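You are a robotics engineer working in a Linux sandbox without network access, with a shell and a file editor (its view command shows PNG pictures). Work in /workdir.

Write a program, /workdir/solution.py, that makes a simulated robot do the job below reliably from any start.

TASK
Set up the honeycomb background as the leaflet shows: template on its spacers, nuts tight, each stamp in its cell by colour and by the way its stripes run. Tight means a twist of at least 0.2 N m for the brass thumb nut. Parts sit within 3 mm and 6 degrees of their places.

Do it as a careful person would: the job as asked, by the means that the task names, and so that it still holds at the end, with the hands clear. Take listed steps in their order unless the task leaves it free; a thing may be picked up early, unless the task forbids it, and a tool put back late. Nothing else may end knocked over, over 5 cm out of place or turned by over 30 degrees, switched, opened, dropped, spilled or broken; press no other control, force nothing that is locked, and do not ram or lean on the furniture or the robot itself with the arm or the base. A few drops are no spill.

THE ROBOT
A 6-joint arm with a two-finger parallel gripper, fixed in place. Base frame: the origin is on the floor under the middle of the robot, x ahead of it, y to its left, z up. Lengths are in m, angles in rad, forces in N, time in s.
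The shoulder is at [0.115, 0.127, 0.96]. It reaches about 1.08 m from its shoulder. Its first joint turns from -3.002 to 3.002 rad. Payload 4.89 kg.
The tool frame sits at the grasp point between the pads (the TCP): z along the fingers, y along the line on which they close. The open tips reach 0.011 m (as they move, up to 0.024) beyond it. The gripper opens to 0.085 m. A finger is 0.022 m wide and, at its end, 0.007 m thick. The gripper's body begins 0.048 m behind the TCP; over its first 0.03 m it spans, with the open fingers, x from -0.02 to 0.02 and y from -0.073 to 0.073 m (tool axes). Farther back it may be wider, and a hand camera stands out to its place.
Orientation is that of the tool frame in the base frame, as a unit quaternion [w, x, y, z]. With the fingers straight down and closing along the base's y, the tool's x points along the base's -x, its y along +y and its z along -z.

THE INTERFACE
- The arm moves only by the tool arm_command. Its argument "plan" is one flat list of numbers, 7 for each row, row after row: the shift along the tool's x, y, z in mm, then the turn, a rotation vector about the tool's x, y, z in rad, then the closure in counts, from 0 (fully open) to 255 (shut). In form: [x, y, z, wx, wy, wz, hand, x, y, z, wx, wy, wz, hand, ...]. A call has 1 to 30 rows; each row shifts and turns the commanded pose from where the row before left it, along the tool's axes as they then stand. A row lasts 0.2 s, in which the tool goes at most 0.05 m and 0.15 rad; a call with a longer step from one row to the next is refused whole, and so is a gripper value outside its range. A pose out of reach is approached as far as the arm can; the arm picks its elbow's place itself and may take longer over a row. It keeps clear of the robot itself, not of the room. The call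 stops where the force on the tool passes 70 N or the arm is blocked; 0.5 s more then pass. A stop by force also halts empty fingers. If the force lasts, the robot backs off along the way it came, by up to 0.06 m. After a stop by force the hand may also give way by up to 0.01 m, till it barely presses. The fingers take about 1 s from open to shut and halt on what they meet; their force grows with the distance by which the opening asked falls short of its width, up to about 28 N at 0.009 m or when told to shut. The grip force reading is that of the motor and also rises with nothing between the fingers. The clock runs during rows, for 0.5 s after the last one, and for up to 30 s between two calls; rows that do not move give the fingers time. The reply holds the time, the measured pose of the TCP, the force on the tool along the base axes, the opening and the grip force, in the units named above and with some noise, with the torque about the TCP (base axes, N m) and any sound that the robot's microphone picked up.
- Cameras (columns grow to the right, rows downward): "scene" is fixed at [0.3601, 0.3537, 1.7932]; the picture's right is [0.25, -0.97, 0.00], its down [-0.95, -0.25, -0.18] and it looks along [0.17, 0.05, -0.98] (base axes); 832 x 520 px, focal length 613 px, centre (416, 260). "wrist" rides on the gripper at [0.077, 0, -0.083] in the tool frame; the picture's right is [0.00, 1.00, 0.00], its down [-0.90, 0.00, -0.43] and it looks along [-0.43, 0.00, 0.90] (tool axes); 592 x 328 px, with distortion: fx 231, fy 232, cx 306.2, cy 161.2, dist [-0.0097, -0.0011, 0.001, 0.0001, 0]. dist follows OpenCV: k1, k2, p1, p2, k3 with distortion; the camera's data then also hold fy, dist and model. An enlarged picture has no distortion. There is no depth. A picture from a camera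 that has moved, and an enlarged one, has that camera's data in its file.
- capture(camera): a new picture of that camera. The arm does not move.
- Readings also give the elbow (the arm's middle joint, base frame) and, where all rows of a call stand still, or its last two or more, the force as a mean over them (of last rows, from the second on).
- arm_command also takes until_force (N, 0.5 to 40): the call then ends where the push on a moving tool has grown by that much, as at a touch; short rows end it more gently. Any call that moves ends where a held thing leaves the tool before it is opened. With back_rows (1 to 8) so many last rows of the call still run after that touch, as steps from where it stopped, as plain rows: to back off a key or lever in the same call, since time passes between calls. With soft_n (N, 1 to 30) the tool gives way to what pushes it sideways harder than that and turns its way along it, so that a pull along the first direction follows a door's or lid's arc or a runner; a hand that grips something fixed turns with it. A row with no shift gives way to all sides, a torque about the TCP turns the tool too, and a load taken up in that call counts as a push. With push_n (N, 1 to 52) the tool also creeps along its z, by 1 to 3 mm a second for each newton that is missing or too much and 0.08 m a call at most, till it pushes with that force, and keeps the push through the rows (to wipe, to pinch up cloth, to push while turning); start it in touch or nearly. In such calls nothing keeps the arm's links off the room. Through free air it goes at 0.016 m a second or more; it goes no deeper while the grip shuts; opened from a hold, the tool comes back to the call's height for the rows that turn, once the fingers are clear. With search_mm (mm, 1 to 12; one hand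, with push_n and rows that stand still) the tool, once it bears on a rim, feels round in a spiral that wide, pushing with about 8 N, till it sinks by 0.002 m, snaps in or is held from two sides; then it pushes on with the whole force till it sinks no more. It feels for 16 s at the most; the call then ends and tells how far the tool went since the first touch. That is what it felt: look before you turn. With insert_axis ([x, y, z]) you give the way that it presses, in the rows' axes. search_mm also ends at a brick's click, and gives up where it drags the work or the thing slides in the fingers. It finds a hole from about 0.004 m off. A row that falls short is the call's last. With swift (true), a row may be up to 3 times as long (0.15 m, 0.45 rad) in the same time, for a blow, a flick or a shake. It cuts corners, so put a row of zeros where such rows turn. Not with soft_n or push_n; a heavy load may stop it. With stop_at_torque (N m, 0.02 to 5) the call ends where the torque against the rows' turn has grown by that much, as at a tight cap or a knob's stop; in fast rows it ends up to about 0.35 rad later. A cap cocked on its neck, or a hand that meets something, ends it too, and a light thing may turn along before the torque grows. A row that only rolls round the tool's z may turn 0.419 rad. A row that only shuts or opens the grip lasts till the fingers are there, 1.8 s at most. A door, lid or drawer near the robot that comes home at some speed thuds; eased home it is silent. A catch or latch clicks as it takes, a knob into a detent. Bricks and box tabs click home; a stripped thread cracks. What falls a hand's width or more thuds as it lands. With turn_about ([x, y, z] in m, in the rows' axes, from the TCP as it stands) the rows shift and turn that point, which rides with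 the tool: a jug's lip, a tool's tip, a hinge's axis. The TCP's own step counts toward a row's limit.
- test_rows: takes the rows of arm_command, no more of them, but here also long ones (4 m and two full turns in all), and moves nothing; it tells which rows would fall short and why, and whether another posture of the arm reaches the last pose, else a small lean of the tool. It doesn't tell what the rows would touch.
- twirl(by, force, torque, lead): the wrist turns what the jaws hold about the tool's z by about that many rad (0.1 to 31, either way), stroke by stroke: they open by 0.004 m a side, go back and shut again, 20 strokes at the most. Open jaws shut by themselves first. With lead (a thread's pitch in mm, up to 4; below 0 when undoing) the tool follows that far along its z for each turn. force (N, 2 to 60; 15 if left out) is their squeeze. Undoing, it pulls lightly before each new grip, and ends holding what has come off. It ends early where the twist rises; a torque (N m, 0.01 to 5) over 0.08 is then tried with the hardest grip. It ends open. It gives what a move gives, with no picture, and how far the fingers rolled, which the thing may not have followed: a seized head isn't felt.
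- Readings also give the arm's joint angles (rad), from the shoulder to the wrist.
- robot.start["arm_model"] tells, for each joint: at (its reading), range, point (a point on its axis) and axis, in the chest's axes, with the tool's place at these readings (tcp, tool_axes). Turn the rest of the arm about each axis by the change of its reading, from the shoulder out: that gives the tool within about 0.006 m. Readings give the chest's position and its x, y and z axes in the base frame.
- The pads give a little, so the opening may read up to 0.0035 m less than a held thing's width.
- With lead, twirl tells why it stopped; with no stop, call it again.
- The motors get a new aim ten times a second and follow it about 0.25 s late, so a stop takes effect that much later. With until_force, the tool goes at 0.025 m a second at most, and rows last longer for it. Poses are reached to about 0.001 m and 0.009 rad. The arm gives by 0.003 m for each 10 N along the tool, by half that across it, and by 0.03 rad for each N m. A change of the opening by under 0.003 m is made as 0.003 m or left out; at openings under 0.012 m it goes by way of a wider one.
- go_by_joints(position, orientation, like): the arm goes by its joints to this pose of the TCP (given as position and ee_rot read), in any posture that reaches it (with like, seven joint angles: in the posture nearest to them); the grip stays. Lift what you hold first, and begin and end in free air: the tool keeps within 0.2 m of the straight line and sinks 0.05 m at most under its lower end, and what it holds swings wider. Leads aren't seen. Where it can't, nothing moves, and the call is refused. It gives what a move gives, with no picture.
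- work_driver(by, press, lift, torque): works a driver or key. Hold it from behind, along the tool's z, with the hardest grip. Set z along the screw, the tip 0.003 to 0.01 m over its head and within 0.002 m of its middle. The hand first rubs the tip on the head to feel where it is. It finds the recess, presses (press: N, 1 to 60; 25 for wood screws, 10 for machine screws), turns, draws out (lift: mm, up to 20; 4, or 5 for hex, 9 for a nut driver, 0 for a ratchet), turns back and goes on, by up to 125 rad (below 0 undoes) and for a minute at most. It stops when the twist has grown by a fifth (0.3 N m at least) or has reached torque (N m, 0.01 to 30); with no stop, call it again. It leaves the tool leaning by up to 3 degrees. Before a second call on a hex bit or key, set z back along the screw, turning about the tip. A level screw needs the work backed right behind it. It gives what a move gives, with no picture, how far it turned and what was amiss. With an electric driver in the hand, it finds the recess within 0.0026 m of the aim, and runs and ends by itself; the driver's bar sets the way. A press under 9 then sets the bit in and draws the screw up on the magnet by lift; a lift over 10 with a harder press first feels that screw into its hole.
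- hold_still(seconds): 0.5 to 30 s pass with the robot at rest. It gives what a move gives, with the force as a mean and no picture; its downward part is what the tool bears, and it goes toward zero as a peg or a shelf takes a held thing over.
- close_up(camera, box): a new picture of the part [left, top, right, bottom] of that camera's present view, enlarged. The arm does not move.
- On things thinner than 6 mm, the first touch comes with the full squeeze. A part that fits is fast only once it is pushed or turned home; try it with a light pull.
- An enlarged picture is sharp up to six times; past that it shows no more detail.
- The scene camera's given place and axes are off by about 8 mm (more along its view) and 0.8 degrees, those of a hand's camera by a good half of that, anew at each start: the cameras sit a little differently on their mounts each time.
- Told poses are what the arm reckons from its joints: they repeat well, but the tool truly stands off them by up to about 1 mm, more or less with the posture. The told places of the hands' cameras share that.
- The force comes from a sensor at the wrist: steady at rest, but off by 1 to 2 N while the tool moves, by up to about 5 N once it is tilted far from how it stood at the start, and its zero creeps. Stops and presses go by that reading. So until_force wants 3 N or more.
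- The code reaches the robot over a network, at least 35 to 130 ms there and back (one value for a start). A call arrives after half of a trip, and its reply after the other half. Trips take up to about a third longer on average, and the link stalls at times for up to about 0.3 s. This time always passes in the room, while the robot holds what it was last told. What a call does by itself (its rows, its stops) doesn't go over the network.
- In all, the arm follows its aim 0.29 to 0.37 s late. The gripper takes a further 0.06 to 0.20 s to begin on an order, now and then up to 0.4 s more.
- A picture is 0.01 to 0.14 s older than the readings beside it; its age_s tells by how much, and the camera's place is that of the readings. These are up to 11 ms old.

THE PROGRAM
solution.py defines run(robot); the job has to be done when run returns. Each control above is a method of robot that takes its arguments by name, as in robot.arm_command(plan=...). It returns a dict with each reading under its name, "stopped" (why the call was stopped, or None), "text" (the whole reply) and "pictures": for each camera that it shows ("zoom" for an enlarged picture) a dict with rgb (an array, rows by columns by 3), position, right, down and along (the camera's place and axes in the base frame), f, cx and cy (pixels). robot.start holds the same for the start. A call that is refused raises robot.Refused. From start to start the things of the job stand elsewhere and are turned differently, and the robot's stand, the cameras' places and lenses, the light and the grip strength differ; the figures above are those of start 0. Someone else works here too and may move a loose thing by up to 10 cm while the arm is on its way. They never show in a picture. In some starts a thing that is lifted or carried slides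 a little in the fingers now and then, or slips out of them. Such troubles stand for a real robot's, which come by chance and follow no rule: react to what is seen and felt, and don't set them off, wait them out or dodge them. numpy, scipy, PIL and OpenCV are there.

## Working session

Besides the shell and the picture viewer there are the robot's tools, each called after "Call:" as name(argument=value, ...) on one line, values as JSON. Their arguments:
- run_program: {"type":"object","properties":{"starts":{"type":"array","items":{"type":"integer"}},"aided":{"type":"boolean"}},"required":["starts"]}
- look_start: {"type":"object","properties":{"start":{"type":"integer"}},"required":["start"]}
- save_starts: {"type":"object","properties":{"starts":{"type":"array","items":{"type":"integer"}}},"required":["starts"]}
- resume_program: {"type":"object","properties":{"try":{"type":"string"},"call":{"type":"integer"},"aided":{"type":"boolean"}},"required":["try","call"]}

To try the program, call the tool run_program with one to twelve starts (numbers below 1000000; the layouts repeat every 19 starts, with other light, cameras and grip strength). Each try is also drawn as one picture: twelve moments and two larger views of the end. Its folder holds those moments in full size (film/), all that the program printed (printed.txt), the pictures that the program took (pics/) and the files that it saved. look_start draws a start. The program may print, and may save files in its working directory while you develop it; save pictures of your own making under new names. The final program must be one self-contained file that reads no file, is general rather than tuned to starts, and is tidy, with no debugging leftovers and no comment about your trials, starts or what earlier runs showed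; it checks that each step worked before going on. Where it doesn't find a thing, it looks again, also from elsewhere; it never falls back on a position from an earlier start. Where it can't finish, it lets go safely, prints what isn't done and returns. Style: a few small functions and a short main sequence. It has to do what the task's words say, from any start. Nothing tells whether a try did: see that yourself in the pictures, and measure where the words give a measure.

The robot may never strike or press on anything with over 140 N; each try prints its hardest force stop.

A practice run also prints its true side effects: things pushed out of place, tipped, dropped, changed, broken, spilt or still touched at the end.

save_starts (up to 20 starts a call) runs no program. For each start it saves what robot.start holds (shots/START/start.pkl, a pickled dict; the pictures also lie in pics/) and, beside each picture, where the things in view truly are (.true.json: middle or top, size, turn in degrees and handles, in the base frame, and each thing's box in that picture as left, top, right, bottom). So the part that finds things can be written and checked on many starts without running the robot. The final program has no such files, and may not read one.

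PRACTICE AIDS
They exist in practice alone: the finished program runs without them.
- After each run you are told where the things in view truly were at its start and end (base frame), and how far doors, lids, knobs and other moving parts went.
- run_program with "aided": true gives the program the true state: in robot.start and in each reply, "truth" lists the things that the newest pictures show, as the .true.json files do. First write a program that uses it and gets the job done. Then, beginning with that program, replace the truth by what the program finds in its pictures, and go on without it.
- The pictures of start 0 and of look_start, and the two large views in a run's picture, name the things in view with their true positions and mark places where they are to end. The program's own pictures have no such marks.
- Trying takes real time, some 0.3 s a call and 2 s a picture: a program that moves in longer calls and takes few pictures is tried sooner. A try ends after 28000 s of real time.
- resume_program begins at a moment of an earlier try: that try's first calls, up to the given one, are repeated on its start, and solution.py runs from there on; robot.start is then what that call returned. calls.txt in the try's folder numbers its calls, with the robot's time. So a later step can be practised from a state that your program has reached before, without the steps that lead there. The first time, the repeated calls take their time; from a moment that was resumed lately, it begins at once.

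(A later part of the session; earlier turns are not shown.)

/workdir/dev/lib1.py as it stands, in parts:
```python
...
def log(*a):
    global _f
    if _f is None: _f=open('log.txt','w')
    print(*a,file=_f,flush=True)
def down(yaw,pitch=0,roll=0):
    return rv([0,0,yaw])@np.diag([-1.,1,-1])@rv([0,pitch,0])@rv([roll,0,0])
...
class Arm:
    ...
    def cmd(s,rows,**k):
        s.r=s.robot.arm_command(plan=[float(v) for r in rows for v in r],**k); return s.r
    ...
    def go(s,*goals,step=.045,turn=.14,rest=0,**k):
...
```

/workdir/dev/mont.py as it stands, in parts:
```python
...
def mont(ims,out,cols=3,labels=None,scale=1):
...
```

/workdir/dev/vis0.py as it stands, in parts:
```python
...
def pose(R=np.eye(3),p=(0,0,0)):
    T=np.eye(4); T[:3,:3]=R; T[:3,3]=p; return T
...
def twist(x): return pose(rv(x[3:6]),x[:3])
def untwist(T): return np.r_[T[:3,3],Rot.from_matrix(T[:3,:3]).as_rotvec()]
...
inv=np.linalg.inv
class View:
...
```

```bash
cd /workdir; cat > dev/mv.py <<'EOF'
import sys; sys.path.insert(0,'dev')
from vis0 import *
np.set_printoptions(precision=2,suppress=True,linewidth=150)
for d in sys.argv[1:]:
    out,mount=pickle.load(open(d+'/mv.pkl','rb'))
    def res(x): return np.array([untwist(inv(twist(x[:6])@A)@C@inv(mount@twist(x[6:]))) for _,A,C,_,_ in out])
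    def r2(x): return np.r_[(res(x)*[1,1,1,.2,.2,.2]).ravel(),x[6:]*10]
    x=least_squares(r2,np.zeros(12),loss='soft_l1',f_scale=1e-4).x; print(x*1000)
    R=res(x)*1000
    for m in range(4):
        print(m,'rms',np.sqrt((R[m::4]**2).mean(0)))
    print(R[:12]); print('cam-pos',np.std([ (C@inv(mount))[:3,3]-p for _,A,C,p,_ in out],0)*1000,np.mean([ (C@inv(mount))[:3,3]-p for _,A,C,p,_ in out],0)*1000)
EOF
python3 dev/mv.py $(ls -d runs/008*)
```

```text
[-0.64  1.12 -0.53  1.6   1.    0.65  0.   -0.   -0.   -0.    0.   -0.  ]
0 rms [0.25 0.19 0.36 3.05 3.1  2.34]
1 rms [0.21 0.55 0.35 2.58 3.14 2.8 ]
2 rms [0.34 0.38 0.36 2.33 1.87 2.72]
3 rms [0.23 0.24 0.24 2.43 1.96 1.62]
[[ 0.29  0.15 -0.61 -2.83 -2.68 -0.95]
 [ 0.05 -0.66 -0.14 -1.86  4.55  3.45]
 [-0.63 -0.27  0.21  2.24 -2.35 -3.41]
 [ 0.34 -0.36 -0.22 -4.14 -0.2  -1.87]
 [ 0.37 -0.02  0.07 -4.71 -0.01  1.52]
 [-0.31  0.15 -0.17  3.29 -1.11  0.01]
 [-0.07  0.23 -0.06  3.71  2.64  2.4 ]
 [ 0.04 -0.02 -0.41 -1.84 -2.29  0.18]
 [-0.11 -0.02 -0.29 -2.25 -4.1   2.23]
 [-0.28  0.43  0.08  0.45  1.67 -0.09]
 [ 0.35  0.55  0.15 -1.41 -2.63 -1.91]
 [ 0.1  -0.34 -0.15  0.34 -0.06 -1.07]]
cam-pos [0.21 0.15 0.2 ] [-0.07  0.09 -0.1 ]
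[ 1.53 -1.81  0.34 -1.96 -1.18  0.82  0.    0.    0.   -0.   -0.   -0.  ]
0 rms [0.48 0.2  0.16 2.06 3.29 2.2 ]
1 rms [0.21 0.27 0.39 1.28 1.76 2.63]
2 rms [0.32 0.39 0.41 1.54 1.37 2.16]
3 rms [0.25 0.34 0.37 2.38 1.6  2.07]
[[ 0.51  0.05 -0.1   0.93  1.06  0.34]
 [ 0.36  0.18 -0.21 -1.48 -0.69 -2.22]
 [ 0.25 -0.11 -0.13 -1.97  0.51 -2.74]
 [-0.36  0.01 -0.85 -2.49 -1.45  0.53]
 [-0.09 -0.16 -0.03 -4.43 -1.32  3.45]
 [-0.08  0.04 -0.39  0.72 -2.61 -3.24]
 [ 0.22  0.12 -0.06  2.04  0.19  2.13]
 [-0.41  0.27  0.04  0.24  0.57  1.43]
 [-0.04 -0.33 -0.23 -1.25 -0.39  0.16]
 [ 0.04  0.53 -0.2   0.18  1.69  0.1 ]
 [ 0.4   0.44  0.06 -0.81 -2.94  1.75]
 [ 0.11  0.07  0.04 -3.9  -2.81  3.91]]
cam-pos [0.15 0.15 0.2 ] [-0.    0.32  0.02]
```

```bash
cd /workdir; cat > dev/mv2.py <<'EOF'
import sys; sys.path.insert(0,'dev')
from vis0 import *
np.set_printoptions(precision=2,suppress=True,linewidth=150)
for d in sys.argv[1:]:
    out,mount=pickle.load(open(d+'/mv.pkl','rb'))
    P=np.array([p for *_,p,_ in out])*1000
    T=np.array([C@inv(mount) for _,A,C,p,_ in out])
    E=np.array([Rot.from_matrix(t[:3,:3]@np.diag([-1,1,-1])).as_euler('ZYX') for t in T])*1000
    print(E[:,1:].T)
    for name,X,gs in (('pos',P,np.arange(.5,2,.0005)),('rot',E,np.arange(3,12,.002))):
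        for k in range(3):
            s=[abs(np.exp(2j*np.pi*X[:,k]/g).mean()) for g in gs]; print(name,k,gs[np.argmax(s)].round(4),np.max(s).round(2))
    print(np.array([p-A[:3,3] for _,A,C,p,_ in out]).T*1000)
EOF
python3 dev/mv2.py $(ls -d runs/008*)
```

```text
[[-3.26  3.8  -2.83 -1.02 -0.81 -1.01  2.09 -2.92 -4.11  1.26 -3.15 -0.37  4.74 -2.93  0.81 -3.75  1.36 -1.08 -0.3   0.02 -3.71  5.08 -0.47 -2.28]
 [ 4.62  3.57 -0.42  5.85  6.41 -1.4  -1.91  3.62  4.14  1.39  3.22  1.52 -1.78  5.36  2.98  3.42  3.38 -1.55 -0.34 -1.01 -0.47  2.58 -0.51 -0.2 ]]
pos 0 0.6365 0.56
pos 1 0.8575 0.63
pos 2 1.8495 0.51
rot 0 5.48 0.5
rot 1 11.998 0.41
rot 2 5.35 0.38
[[ 0.04  0.75  0.59  0.18  0.21 -0.26 -0.04  0.01  0.    0.1  -0.97 -0.05 -0.63  0.09  0.14 -0.2   0.4  -0.3   0.48 -0.02 -0.48 -0.6  -0.4   0.07]
 [ 0.11 -0.03  0.33 -0.33 -0.44  0.28  0.06 -0.29  0.13  0.59 -0.06 -0.33 -0.02  0.08 -0.23 -0.45  0.1   0.48 -0.08  0.21 -0.26  0.47  0.22 -0.14]
 [ 0.41 -0.17 -0.36  0.46 -0.06 -0.03  0.35  0.36 -0.01  0.13  0.03 -0.39  0.14 -0.22 -0.72 -0.42 -0.03 -0.53 -0.31 -0.6  -0.95 -1.02 -0.88 -0.33]]
[[ 1.79  0.27  1.12 -0.44 -0.3  -2.69  0.89  1.36 -0.33  2.22 -2.29 -2.41  3.72  0.34 -0.82  2.38  5.17  3.18 -0.24  1.56 -4.04  0.37 -0.27 -0.85]
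 [-3.09 -0.6  -0.23  0.44  2.38 -3.01 -4.22 -2.39 -1.04 -2.4  -1.38  1.65 -3.36 -4.43 -1.95 -0.86 -0.77 -3.   -4.24 -5.28 -2.2  -3.2  -3.51 -3.24]]
pos 0 1.141 0.48
pos 1 0.5655 0.65
pos 2 1.7715 0.49
rot 0 3.382 0.49
rot 1 11.998 0.56
rot 2 11.998 0.62
[[ 0.14 -0.25 -0.01  0.18  0.11 -0.16 -0.44  0.11  0.2  -0.2  -0.57  0.05 -0.43  0.39  0.44  0.2   0.3   0.4   0.48 -0.42 -0.08  0.1   0.1   0.37]
 [-0.69 -0.13 -0.17  0.17  0.16  0.08 -0.04  0.51 -0.17  0.49 -0.06 -0.03 -0.12 -0.12 -0.73 -0.45  0.4   0.48  0.32  0.31 -0.26 -0.13  0.62  0.16]
 [ 0.31  0.13  0.14  0.46  0.14  0.07  0.15 -0.04  0.29  0.03 -0.47  0.11  0.14  0.28 -0.62 -0.12  0.47 -0.23  0.09 -0.5  -0.75 -0.82 -0.68 -0.13]]
```

```bash
cd /workdir; cat > dev/p4.py <<'EOF'
def run(robot):
    a=Arm(robot)
    a.go(pose(down(np.pi/6),[.5,.45,.88]),rest=2)
    def seq(name,row,n):
        T0=a.T; P=[]
        for k in range(n):
            a.cmd([row+[0]]+[[0]*7]); P.append(a.T[:3,3]-T0[:3,3])
        P=np.array(P)*1000; log(name,'tool\n',np.diff(np.vstack([[0,0,0],P@T0[:3,:3]]),axis=0).T,'\nbase\n',np.diff(np.vstack([[0,0,0],P]),axis=0).T)
    seq('x5.25',[5.25,0,0,0,0,0],10)
    seq('y-3.2',[0,-3.2,0,0,0,0],10)
    seq('z2.25',[0,0,2.25,0,0,0],8)
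    seq('x-.25',[-.25,0,0,0,0,0],12)
    seq('x-12.3',[-12.3,0,0,0,0,0],8)
EOF
cat dev/vis0.py dev/lib1.py dev/p4.py > solution.py
```

```text
(no output)
```

Call:
run_program(starts=[2], aided=true)

```text
start 2: the program ran to its end; ended at 55 s after 49 calls; force stops 0; side effects: none; picture: runs/009_start2/film.png
truly, at the start (base frame, m): honeycomb template middle [0.346, 0.651, 0.761], turned -45.0 degrees; white spacer middle [0.177, 0.566, 0.754], turned -175.0 degrees; white spacer middle [0.232, 0.525, 0.754], turned 138.0 degrees; gold hexagon stamp middle [0.661, 0.322, 0.774], turned -40.0 degrees; copper hexagon stamp middle [0.711, 0.371, 0.774], turned -54.0 degrees; striped hexagon stamp middle [0.633, 0.202, 0.774], turned 78.0 degrees; copper hexagon stamp middle [0.714, 0.269, 0.774], turned -33.0 degrees; gold hexagon stamp middle [0.764, 0.318, 0.774], turned -49.0 degrees; gold hexagon stamp middle [0.735, 0.115, 0.774], turned 88.0 degrees; copper hexagon stamp middle [0.749, 0.213, 0.774], turned 6.0 degrees; striped hexagon stamp middle [0.817, 0.265, 0.774], turned -45.0 degrees; copper hexagon stamp middle [0.532, 0.239, 0.774], turned 3.0 degrees; gold hexagon stamp middle [0.612, 0.272, 0.774], turned -49.0 degrees; brass thumb nut middle [0.281, 0.452, 0.757], turned 104.0 degrees; brass thumb nut middle [0.35, 0.431, 0.757], turned 132.0 degrees
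truly, at the end (base frame, m): honeycomb template middle [0.346, 0.651, 0.761], turned -45.0 degrees; white spacer middle [0.177, 0.566, 0.754], turned -175.0 degrees; white spacer middle [0.232, 0.525, 0.754], turned 138.0 degrees; gold hexagon stamp middle [0.661, 0.322, 0.774], turned -40.0 degrees; copper hexagon stamp middle [0.711, 0.371, 0.774], turned -54.0 degrees; striped hexagon stamp middle [0.633, 0.202, 0.774], turned 78.0 degrees; copper hexagon stamp middle [0.714, 0.269, 0.774], turned -33.0 degrees; gold hexagon stamp middle [0.764, 0.318, 0.774], turned -49.0 degrees; gold hexagon stamp middle [0.735, 0.115, 0.774], turned 88.0 degrees; copper hexagon stamp middle [0.749, 0.213, 0.774], turned 6.0 degrees; striped hexagon stamp middle [0.817, 0.265, 0.774], turned -45.0 degrees; copper hexagon stamp middle [0.532, 0.239, 0.774], turned 3.0 degrees; gold hexagon stamp middle [0.612, 0.272, 0.774], turned -49.0 degrees; brass thumb nut middle [0.281, 0.452, 0.757], turned 104.0 degrees; brass thumb nut middle [0.35, 0.431, 0.757], turned 132.0 degrees; stamp platform middle [0.534, 0.463, 0.77], turned -45.0 degrees
```

```bash
cd /workdir; cat $(ls -d runs/* | tail -1)/log.txt
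```

```text
mount [  76.96   -0.2   -82.83 -346.33 -348.36 1541.16]
go {} err [-0.62  0.68  0.3   0.52 -1.93 -2.24] None F [-0.8, -0.4, 0.1] w 0.0851 t 3.1 ['mean force: [-0.39, 0.58, -0.29]']
x5.25 tool
 [[ 5.57  5.33  5.31  5.18  5.28  5.3   5.41  4.84  5.16  5.07]
 [-0.24 -0.03 -0.39  0.23  0.06 -0.16  0.25  0.03 -0.13 -0.18]
 [ 0.09 -0.01  0.19 -0.61  0.49 -0.31 -0.21  0.19  0.29 -0.21]] 
base
 [[-4.7 -4.6 -4.4 -4.6 -4.6 -4.5 -4.8 -4.2 -4.4 -4.3]
 [-3.  -2.7 -3.  -2.4 -2.6 -2.8 -2.5 -2.4 -2.7 -2.7]
 [-0.1  0.  -0.2  0.6 -0.5  0.3  0.2 -0.2 -0.3  0.2]]
y-3.2 tool
 [[ 0.41 -0.44  0.67 -0.43 -0.52  0.4   0.24 -0.38  0.4  -0.29]
 [-3.11 -3.03 -2.96 -3.25 -3.3  -2.89 -4.02 -3.34 -2.89 -3.29]
 [ 0.    0.    0.2  -0.3   0.1   0.2  -0.4   0.3  -0.1  -0.1 ]] 
base
 [[ 1.2  1.9  0.9  2.   2.1  1.1  1.8  2.   1.1  1.9]
 [-2.9 -2.4 -2.9 -2.6 -2.6 -2.7 -3.6 -2.7 -2.7 -2.7]
 [ 0.   0.  -0.2  0.3 -0.1 -0.2  0.4 -0.3  0.1  0.1]]
z2.25 tool
 [[ 0.1  -0.15  0.05  0.13 -0.17  0.05  0.   -0.25]
 [-0.17  0.26 -0.09  0.19 -0.1  -0.09  0.    0.43]
 [ 2.1   1.9   2.2   2.1   2.9   2.1   2.    2.  ]] 
base
 [[ 0.   0.   0.  -0.2  0.2  0.   0.   0. ]
 [-0.2  0.3 -0.1  0.1  0.  -0.1  0.   0.5]
 [-2.1 -1.9 -2.2 -2.1 -2.9 -2.1 -2.  -2. ]]
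x-.25 tool
 [[ 0.05  0.    0.    0.   -0.95  0.09  0.    0.    0.   -0.99  0.    0.  ]
 [-0.09  0.    0.    0.   -0.55  0.05  0.    0.    0.    0.12  0.    0.  ]
 [-0.1   0.1   0.    0.   -0.1  -0.    0.    0.    0.    0.2   0.    0.  ]] 
base
 [[ 0.   0.   0.   0.   1.1 -0.1  0.   0.   0.   0.8  0.   0. ]
 [-0.1  0.   0.   0.   0.   0.   0.   0.   0.   0.6  0.   0. ]
 [ 0.1 -0.1  0.   0.   0.1  0.   0.   0.   0.  -0.2  0.   0. ]]
x-12.3 tool
 [[-12.22 -12.69 -12.01 -11.87 -13.13 -12.27 -11.7  -12.66]
 [ -0.24   0.18  -0.01  -0.04   0.73  -0.16   0.06  -0.27]
 [  0.62  -0.18   0.02  -0.08  -0.08   0.02   0.02   0.02]] 
base
 [[10.7 10.9 10.4 10.3 11.  10.7 10.1 11.1]
 [ 5.9  6.5  6.   5.9  7.2  6.   5.9  6.1]
 [-0.6  0.2  0.   0.1  0.1  0.   0.   0. ]]
```

Call:
save_starts(starts=[22,23,27,29,31,32,36,41,42,46,48,50,51,55,60,61,65,67,70,74])

```text
shots/22: start.pkl, pics/000_scene.true.json, pics/000_wrist.true.json
shots/23: start.pkl, pics/000_scene.true.json, pics/000_wrist.true.json
shots/27: start.pkl, pics/000_scene.true.json, pics/000_wrist.true.json
shots/29: start.pkl, pics/000_scene.true.json, pics/000_wrist.true.json
shots/31: start.pkl, pics/000_scene.true.json, pics/000_wrist.true.json
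shots/32: start.pkl, pics/000_scene.true.json, pics/000_wrist.true.json
shots/36: start.pkl, pics/000_scene.true.json, pics/000_wrist.true.json
shots/41: start.pkl, pics/000_scene.true.json, pics/000_wrist.true.json
shots/42: start.pkl, pics/000_scene.true.json, pics/000_wrist.true.json
shots/46: start.pkl, pics/000_scene.true.json, pics/000_wrist.true.json
shots/48: start.pkl, pics/000_scene.true.json, pics/000_wrist.true.json
shots/50: start.pkl, pics/000_scene.true.json, pics/000_wrist.true.json
shots/51: start.pkl, pics/000_scene.true.json, pics/000_wrist.true.json
shots/55: start.pkl, pics/000_scene.true.json, pics/000_wrist.true.json
shots/60: start.pkl, pics/000_scene.true.json, pics/000_wrist.true.json
shots/61: start.pkl, pics/000_scene.true.json, pics/000_wrist.true.json
shots/65: start.pkl, pics/000_scene.true.json, pics/000_wrist.true.json
shots/67: start.pkl, pics/000_scene.true.json, pics/000_wrist.true.json
shots/70: start.pkl, pics/000_scene.true.json, pics/000_wrist.true.json
shots/74: start.pkl, pics/000_scene.true.json, pics/000_wrist.true.json
```

```bash
cd /workdir; cat > dev/col.py <<'EOF'
import sys,glob,json; sys.path.insert(0,'dev')
from vis0 import *; from mont import mont
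from collections import defaultdict
np.set_printoptions(precision=2,suppress=True,linewidth=150)
S=defaultdict(list); ims=[]; lab=[]
for d in sorted(glob.glob('shots/*'),key=lambda s:int(s.split('/')[1])):
    st=pickle.load(open(d+'/start.pkl','rb')); v=View(st['pictures']['scene']); T=json.load(open(d+'/pics/000_scene.true.json'))['things']
    hsv=cv2.cvtColor(v.img/255,cv2.COLOR_RGB2HSV)
    for t in T:
        l,tp,r,b=t['box']
        if 'board' in t['name']: continue
        if 'stamp' in t['name']: p=hsv[(tp+b)//2-2:(tp+b)//2+3,(l+r)//2-2:(l+r)//2+3].reshape(-1,3)
        else:
            q=hsv[max(tp,0):b,max(l,0):r].reshape(-1,3)
            if 'spacer' in t['name']: p=q[np.argsort(q[:,1])[:len(q)//6]]
            elif 'nut' in t['name']: p=q[np.argsort(-q[:,1]*(q[:,0]<70))[:len(q)//5]]
            else: p=q[(q[:,0]>270)&(q[:,1]>.3)]
        if len(p): S[t['name']].append(np.median(p,0))
    g=hsv[(hsv[...,0]>120)&(hsv[...,0]<190)&(hsv[...,1]>.35)]; S['mat'].append(np.median(g,0))
    w=hsv[(hsv[...,0]>15)&(hsv[...,0]<60)&(hsv[...,1]>.3)]; S['wood'].append(np.median(w,0)); S['wood99'].append(np.percentile(w,97,axis=0))
    if int(d.split('/')[1])>21: ims.append(v.rgb); lab.append(d)
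for k,x in S.items(): print(k,len(x),*np.percentile(x,[0,3,50,97,100],axis=0).T)
mont(ims[:20],'/tmp/m.png',4,lab,scale=.5)
EOF
python3 dev/col.py
```

```text
Traceback (most recent call last):
  File "/workdir/dev/col.py", line 10, in <module>
    l,tp,r,b=t['box']
             ~^^^^^^^
KeyError: 'box'
```

View /tmp/m.png

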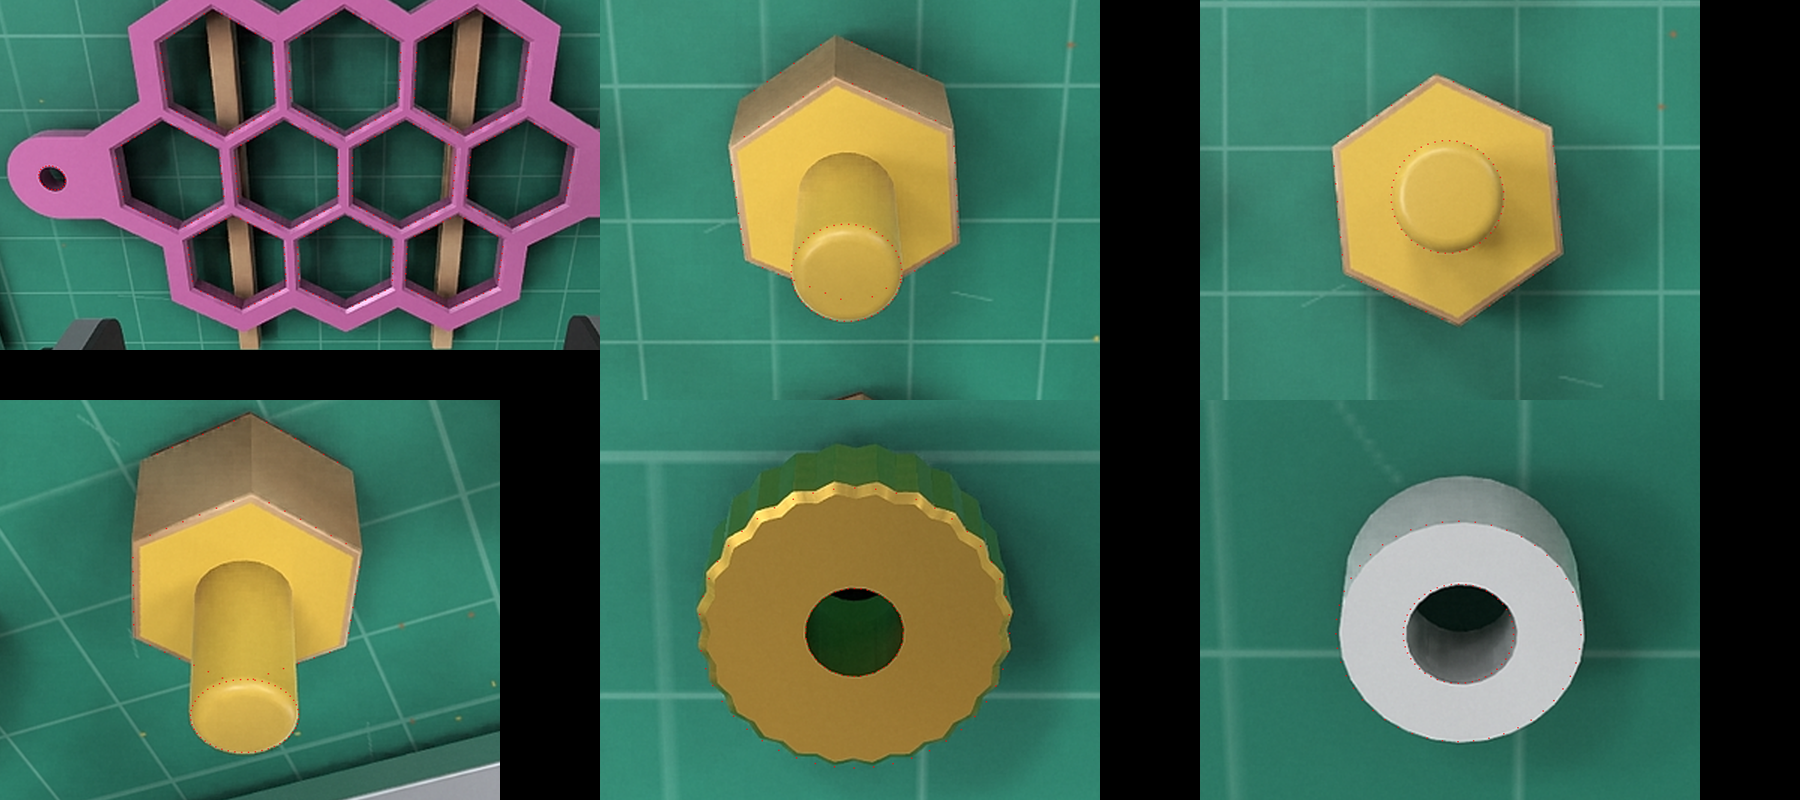

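```bash
cd /workdir; ls; ls dev runs shots | head -100
```

```text
dev
pics
runs
shots
solution.py
start0
dev:
cal1.py
cal2.py
cal3.py
col.py
dims.py
lib0.py
lib1.py
mont.py
mv.py
mv2.py
p1.py
p2.py
p3.py
p4.py
vis0.py

runs:
002_start1
003_start0
005_start0
006_start19
006_start2
007_start2
008_start2
008_start21
009_start2

shots:
0
1
10
11
12
13
14
15
16
17
18
19
2
20
22
23
27
29
3
31
32
36
38
4
41
42
46
48
5
50
51
55
57
6
60
61
65
67
7
70
74
8
9
```

```bash
cd /workdir; cat dev/vis0.py dev/lib1.py dev/p3.py dev/mont.py
```

```text
import numpy as np, cv2, pickle
from scipy.spatial.transform import Rotation as Rot
from scipy.optimize import least_squares
from scipy.ndimage import map_coordinates, gaussian_filter1d
def pose(R=np.eye(3),p=(0,0,0)):
    T=np.eye(4); T[:3,:3]=R; T[:3,3]=p; return T
def rv(v): return Rot.from_rotvec(v).as_matrix()
def twist(x): return pose(rv(x[3:6]),x[:3])
def untwist(T): return np.r_[T[:3,3],Rot.from_matrix(T[:3,:3]).as_rotvec()]
def apply(T,P): return np.asarray(P)@T[:3,:3].T+T[:3,3]
inv=np.linalg.inv
class View:
    def __init__(s,pic,M=np.eye(4)):
        R=Rot.from_matrix(np.column_stack([pic['right'],pic['down'],pic['along']])).as_matrix()
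        s.told=pose(R,pic['position']); s.T=s.told@M
        s.f=np.array([pic['f'],pic.get('fy',pic['f'])]); s.c=np.array([pic['cx'],pic['cy']])-.5
        s.rgb=pic['rgb']; s.img=cv2.GaussianBlur(pic['rgb'].astype(np.float32),(0,0),.7)
    def project(s,P,T=None):
        q=apply(inv(s.T if T is None else T),P); return q[...,:2]/q[...,2:]*s.f+s.c
    def sample(s,uv):
        return cv2.remap(s.img,uv[...,0].astype(np.float32),uv[...,1].astype(np.float32),cv2.INTER_LINEAR,borderMode=cv2.BORDER_REPLICATE)
    def edges(s,uv,n,r):
        t=np.arange(-r-1,r+1.01,.5)
        prof=s.sample(uv[:,None]+n[:,None]*t[None,:,None])
        g=np.linalg.norm(gaussian_filter1d(prof,1.2,axis=1,order=1,mode='nearest'),axis=2)*2
        peak=(g[:,1:-1]>=g[:,:-2])&(g[:,1:-1]>g[:,2:])
        k=np.argmax(peak*g[:,1:-1]*np.exp(-.5*(t[1:-1]/r)**2),1)+1; i=np.arange(len(k))
        a,b,c=g[i,k-1],g[i,k],g[i,k+1]
        d=t[k]+.25*(a-c)/np.minimum(a-2*b+c,-1e-6)
        h,w=s.img.shape[:2]; q=uv+n*d[:,None]
        ok=(q>2).all(1)&(q[:,0]<w-3)&(q[:,1]<h-3)&peak.any(1)
        return q,np.where(ok,b,0)
def polygon(C,step=.003,margin=.15):
    P=[];D=[]
    for a,b in zip(C,np.roll(C,-1,0)):
        L=np.linalg.norm(b-a); n=max(2,int(L/step)); m=min(margin,.002/L)
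        P+=[a+(b-a)*t for t in np.linspace(m,1-m,n)]; D+=[(b-a)/L]*n
    return np.array(P),np.array(D)
def rect(x0,y0,x1,y1,z=0): return polygon(np.array([[x0,y0,z],[x1,y0,z],[x1,y1,z],[x0,y1,z]]))
def circle(r,z,n=48,c=(0,0)):
    a=np.arange(n)*2*np.pi/n
    return np.c_[c[0]+r*np.cos(a),c[1]+r*np.sin(a),np.full(n,z)],np.c_[-np.sin(a),np.cos(a),0*a]
def join(*L): return np.vstack([l[0] for l in L]),np.vstack([l[1] for l in L])
def fit(views,model,x,ranges=(20,10,5,3,2),thr=3,prior=None):
    """model(x,i)->(P,D,Tcam)"""
    x=np.array(x,float)
    for r in ranges:
        obs=[]
        for i,v in enumerate(views):
            P,D,T=model(x,i); uv=v.project(P,T); d=v.project(P+D*1e-4,T)-uv
            n=np.c_[-d[:,1],d[:,0]]/np.linalg.norm(d,axis=1)[:,None]
            q,g=v.edges(uv,n,r); obs.append((q,n,np.clip(g/thr-.5,0,1)))
        def res(x):
            out=[]
            for i,(v,(q,n,w)) in enumerate(zip(views,obs)):
                P,D,T=model(x,i); out.append(w*((v.project(P,T)-q)*n).sum(1))
            return np.concatenate(out+([prior(x)] if prior else []))
        s=least_squares(res,x,loss='cauchy',f_scale=max(r/8,.25),x_scale=1e-3,max_nfev=15); x=s.x
    return x,np.median(abs(s.fun[s.fun!=0]))
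def draw(v,P,T=None,k=2):
    im=cv2.resize(v.rgb,None,fx=k,fy=k,interpolation=cv2.INTER_CUBIC)
    for u in v.project(P,T): cv2.circle(im,tuple(np.round(((u+.5)*k-.5)*16).astype(int)),12,(255,0,0),-1,cv2.LINE_AA,4)
    return im
np.set_printoptions(precision=2,suppress=True,linewidth=170)
_f=None
def log(*a):
    global _f
    if _f is None: _f=open('log.txt','w')
    print(*a,file=_f,flush=True)
def down(yaw,pitch=0,roll=0):
    return rv([0,0,yaw])@np.diag([-1.,1,-1])@rv([0,pitch,0])@rv([roll,0,0])
def counts(w): return float(np.clip(round((.0852-w)/.0003335),0,255))
class Arm:
    def __init__(s,robot):
        s.robot=robot; s.r=robot.start; s.hand=0; s.log=[]; s.M=np.eye(4)
        R=Rot.from_matrix(np.array(s.r['arm_model']['tool_axes']).T).as_matrix()
        s.aim=pose(R,s.r['position']); s.mount=inv(s.aim)@View(s.r['pictures']['wrist']).told
        log('mount',untwist(s.mount)*1000)
    @property
    def T(s):
        w,x,y,z=s.r['ee_rot']; return pose(Rot.from_quat([x,y,z,w]).as_matrix(),s.r['position'])
    def rows(s,A,B,step=.045,turn=.14):
        w=Rot.from_matrix(A[:3,:3].T@B[:3,:3]).as_rotvec(); d=B[:3,3]-A[:3,3]
        n=int(max(1,np.ceil(np.linalg.norm(d)/step),np.ceil(np.linalg.norm(w)/turn)))
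        return [[*(1000*(A[:3,:3]@rv(w*i/n)).T@d/n),*(w/n),s.hand] for i in range(n)]
    def cmd(s,rows,**k):
        s.r=s.robot.arm_command(plan=[float(v) for r in rows for v in r],**k); return s.r
    def extra(s): return [l for l in s.r['text'].split('\n') if not l.startswith(('clock','position','ee_rot','contact_f','wrist_t','grip_w','finger_f','joint','elbow','chest','truth'))]
    def go(s,*goals,step=.045,turn=.14,rest=0,**k):
        rows=[];A=s.aim
        for B in goals: rows+=s.rows(A,B,step,turn); A=B
        rows+=[[0,0,0,0,0,0,s.hand]]*rest
        s.aim=B
        for i in range(0,len(rows),30):
            s.cmd(rows[i:i+30],**k)
            if s.r['stopped']: s.aim=s.T; break
        log('go',k,'err',untwist(inv(B)@s.T)*1000,s.r['stopped'],'F',s.r['contact_force'],'w',s.r['grip_width'],'t',s.r['clock'],s.extra())
        return s.r
    def grip(s,w):
        s.hand=counts(w); s.cmd([[0,0,0,0,0,0,s.hand]]); log('grip',w,s.r['grip_width'],s.r['finger_force'],s.r['contact_force'],s.r['clock'],s.extra()); return s.r['grip_width']
    def zoom(s,box=(0,0,592,328),tag='',cam='wrist'):
        r=s.robot.close_up(camera=cam,box=[int(v) for v in box]); p=r['pictures']['zoom']
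        s.log.append(dict(tag=tag,pic=p,M=s.M,r={k:v for k,v in s.r.items() if k!='pictures'},truth=r.get('truth'))); s.truth=r.get('truth'); return View(p,s.M)
    def zoom_at(s,P,size,tag=''):
        q=apply(inv(s.T@s.mount@s.M),P); z=q[2]; u=306+231*q[0]/z; v=161+232*q[1]/z; h=max(231*size/z/2,27.4); w=h*592/328
        u=np.clip(u,w,592-w) if w<296 else 296; v=np.clip(v,h,328-h) if h<164 else 164
        return s.zoom([max(u-w,0),max(v-h,0),min(u+w,592),min(v+h,328)],tag)
    def save(s): pickle.dump(s.log,open('log.pkl','wb'))
def things(r,name): return [t for t in r['truth'] if name in t['name']]
PAPER=rect(-.086,-.068,.086,.068)
def calibrate(a,PL):
    Y=np.pi/4; V=[]; C=PL[:3,3]
    for yaw,pitch,roll,d in ((0,.45,0,.13),(0,-.3,0,.13),(-1.4,0,0,.15),(0,0,.4,.13),(0,0,-.4,.13),(1.4,0,0,.15),(0,0,0,.09)):
        R=down(Y+yaw,pitch,roll); a.go(pose(R,C-R@[0.02,0,d]),rest=2); V.append(a.zoom_at(C,.23,'plate'))
    def m(x,i):
        T=PL@twist(np.r_[x[6:9],0,0,x[9]])
        return apply(T,PAPER[0]),PAPER[1]@T[:3,:3].T,V[i].told@twist(x[:6])
    x,e=fit(V,m,np.zeros(10),ranges=(14,14,8,5,3,2),thr=6)
    log('cal',x*1000,e); a.M=twist(x[:6])
    return PL@twist(np.r_[x[6:9],0,0,x[9]])
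def shift(T,*d): return pose(T[:3,:3],T[:3,3]+np.array(d))
def up(T,z): return shift(T,0,0,z)
def run(robot):
    a=Arm(robot)
    try: job(a,robot)
    finally: a.save()
def job(a,robot):
    tp=np.array(things(robot.start,'template')[0]['centre'])
    PL0=pose(rv([0,0,-np.pi/4]),[tp[0]+.1874,tp[1]-.1874,.760])
    PL=calibrate(a,PL0); off=PL[:3,3]-PL0[:3,3]; log('off',off*1000)
    pickle.dump(PL,open('PL.pkl','wb'))
    Y=np.arctan2(PL[1,0],PL[0,0])+np.pi/2
    def P(t): return np.array(t['centre'])+off
    for name,size in (('templ',.17),('gold',.075),('nut',.045),('spacer',.04)):
        C=P(things(robot.start,name)[0])
        for yaw,pitch in ((0,0),(0,.45),(1.2,-.3)):
            R=down(Y+yaw,pitch); a.go(pose(R,C-R@[0,0,.11 if name=='templ' else .08]),rest=1); a.zoom_at(C,size,name)
    for t,sx in zip(things(robot.start,'spacer'),(-1,1)):
        G=pose(down(Y),P(t)+[0,0,-.005+.0253]); a.hand=counts(.036)
        a.go(up(a.aim,.03),up(G,.07),up(G,.02)); a.go(G,step=.004,until_force=6); a.grip(0); a.go(up(G,.07),rest=1)
        a.zoom_at(apply(a.T,[0,0,.018]),.04,'held')
        S=pose(down(Y),apply(PL,[sx*.1,0,.0253])); a.go(up(S,.07),up(S,.036),rest=1)
        a.zoom_at(apply(a.T,[0,0,.028]),.05,'over')
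        a.go(up(S,.022),step=.0021,rest=2); a.go(S,step=.004,rest=2); a.grip(.032); a.go(up(S,.07)); a.zoom_at(apply(PL,[sx*.1,0,.01]),.06,'done')
    t=things(robot.start,'templ')[0]
    G=pose(down(Y),P(t)+[0,0,-.007+.024]); a.hand=counts(.018)
    a.go(up(G,.08),up(G,.02)); a.go(G,step=.004,until_force=6); a.zoom_at(P(t),.06,'pre'); a.grip(0); a.go(up(G,.06),rest=1)
    a.zoom_at(apply(a.T,[0,0,.018]),.17,'held');a.zoom_at(apply(a.T,[0,0,.018]),.06,'held')
    S=pose(down(Y),apply(PL,[0,0,.010-.003+.024])); a.go(up(S,.05),up(S,.025),rest=1)
    for sx in (-1,1): a.zoom_at(apply(PL,[sx*.1,0,.035]),.05,'over')
    a.go(up(S,.014),step=.0021,rest=2); a.go(S,step=.004,rest=2); a.grip(.016); a.go(up(S,.08)); a.zoom_at(apply(PL,[0,0,.018]),.17,'done')
    for t,sx in zip(things(robot.start,'nut'),(-1,1)):
        G=pose(down(Y),P(t)+[0,0,-.008+.005+.0235]); a.hand=counts(.042)
        a.go(up(G,.08),up(G,.02)); a.go(G,step=.004,until_force=6); a.grip(0); a.go(up(G,.07),rest=1)
        a.zoom_at(apply(a.T,[0,0,.018]),.04,'held')
        S=pose(down(Y),apply(PL,[sx*.1,0,.031+.005+.0235])); a.go(up(S,.04),up(S,.005),rest=1)
        a.zoom_at(apply(a.T,[0,0,.028]),.05,'over')
        for k in range(4):
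            a.go(up(S,-.00125*(k+1)),rest=3)
            if a.r['contact_force'][2]>3: break
        a.zoom_at(apply(a.T,[0,0,.028]),.05,'on')
        for k in range(4):
            a.r=robot.twirl(by=20,torque=.3,lead=1.25); log('twirl',untwist(inv(S)@a.T)*1000,a.r['stopped'],a.r['contact_force'],a.r['wrist_torque'],a.r['grip_width'],a.r['clock'],a.extra())
            a.aim=a.T; a.zoom_at(apply(a.T,[0,0,.028]),.05,'twirl')
            if 'tight' in a.r['text'] or 'twist' in a.r['text'] and 'rose' in a.r['text']: break
        a.hand=counts(.04); a.go(up(a.aim,.06)); a.go(up(S,.06))
    a.zoom_at(apply(PL,[0,0,.018]),.17,'done')
import sys,pickle,numpy as np
from PIL import Image,ImageDraw
def mont(ims,out,cols=3,labels=None,scale=1):
    w=int(max(i.shape[1] for i in ims)*scale);h=int(max(i.shape[0] for i in ims)*scale)
    im=Image.new('RGB',(w*cols,h*((len(ims)+cols-1)//cols)))
    for k,i in enumerate(ims):
        p=Image.fromarray(np.ascontiguousarray(i).astype(np.uint8))
        if scale!=1: p=p.resize((int(p.width*scale),int(p.height*scale)),Image.LANCZOS)
        if labels: ImageDraw.Draw(p).text((3,3),str(labels[k]),fill=(255,255,0))
        im.paste(p,(w*(k%cols),h*(k//cols)))
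    im.save(out)
if __name__=='__main__':
    L=pickle.load(open(sys.argv[1]+'/log.pkl','rb'))
    idx=eval(sys.argv[2]) if len(sys.argv)>2 else range(len(L))
    idx=[i for i in idx if i<len(L)]
    print([(i,l['tag']) for i,l in enumerate(L)] if len(sys.argv)<=2 else '')
    mont([L[i]['pic']['rgb'] for i in idx],'/tmp/m.png',int(sys.argv[3]) if len(sys.argv)>3 else 3,[f"{i} {L[i]['tag']}" for i in idx])
```

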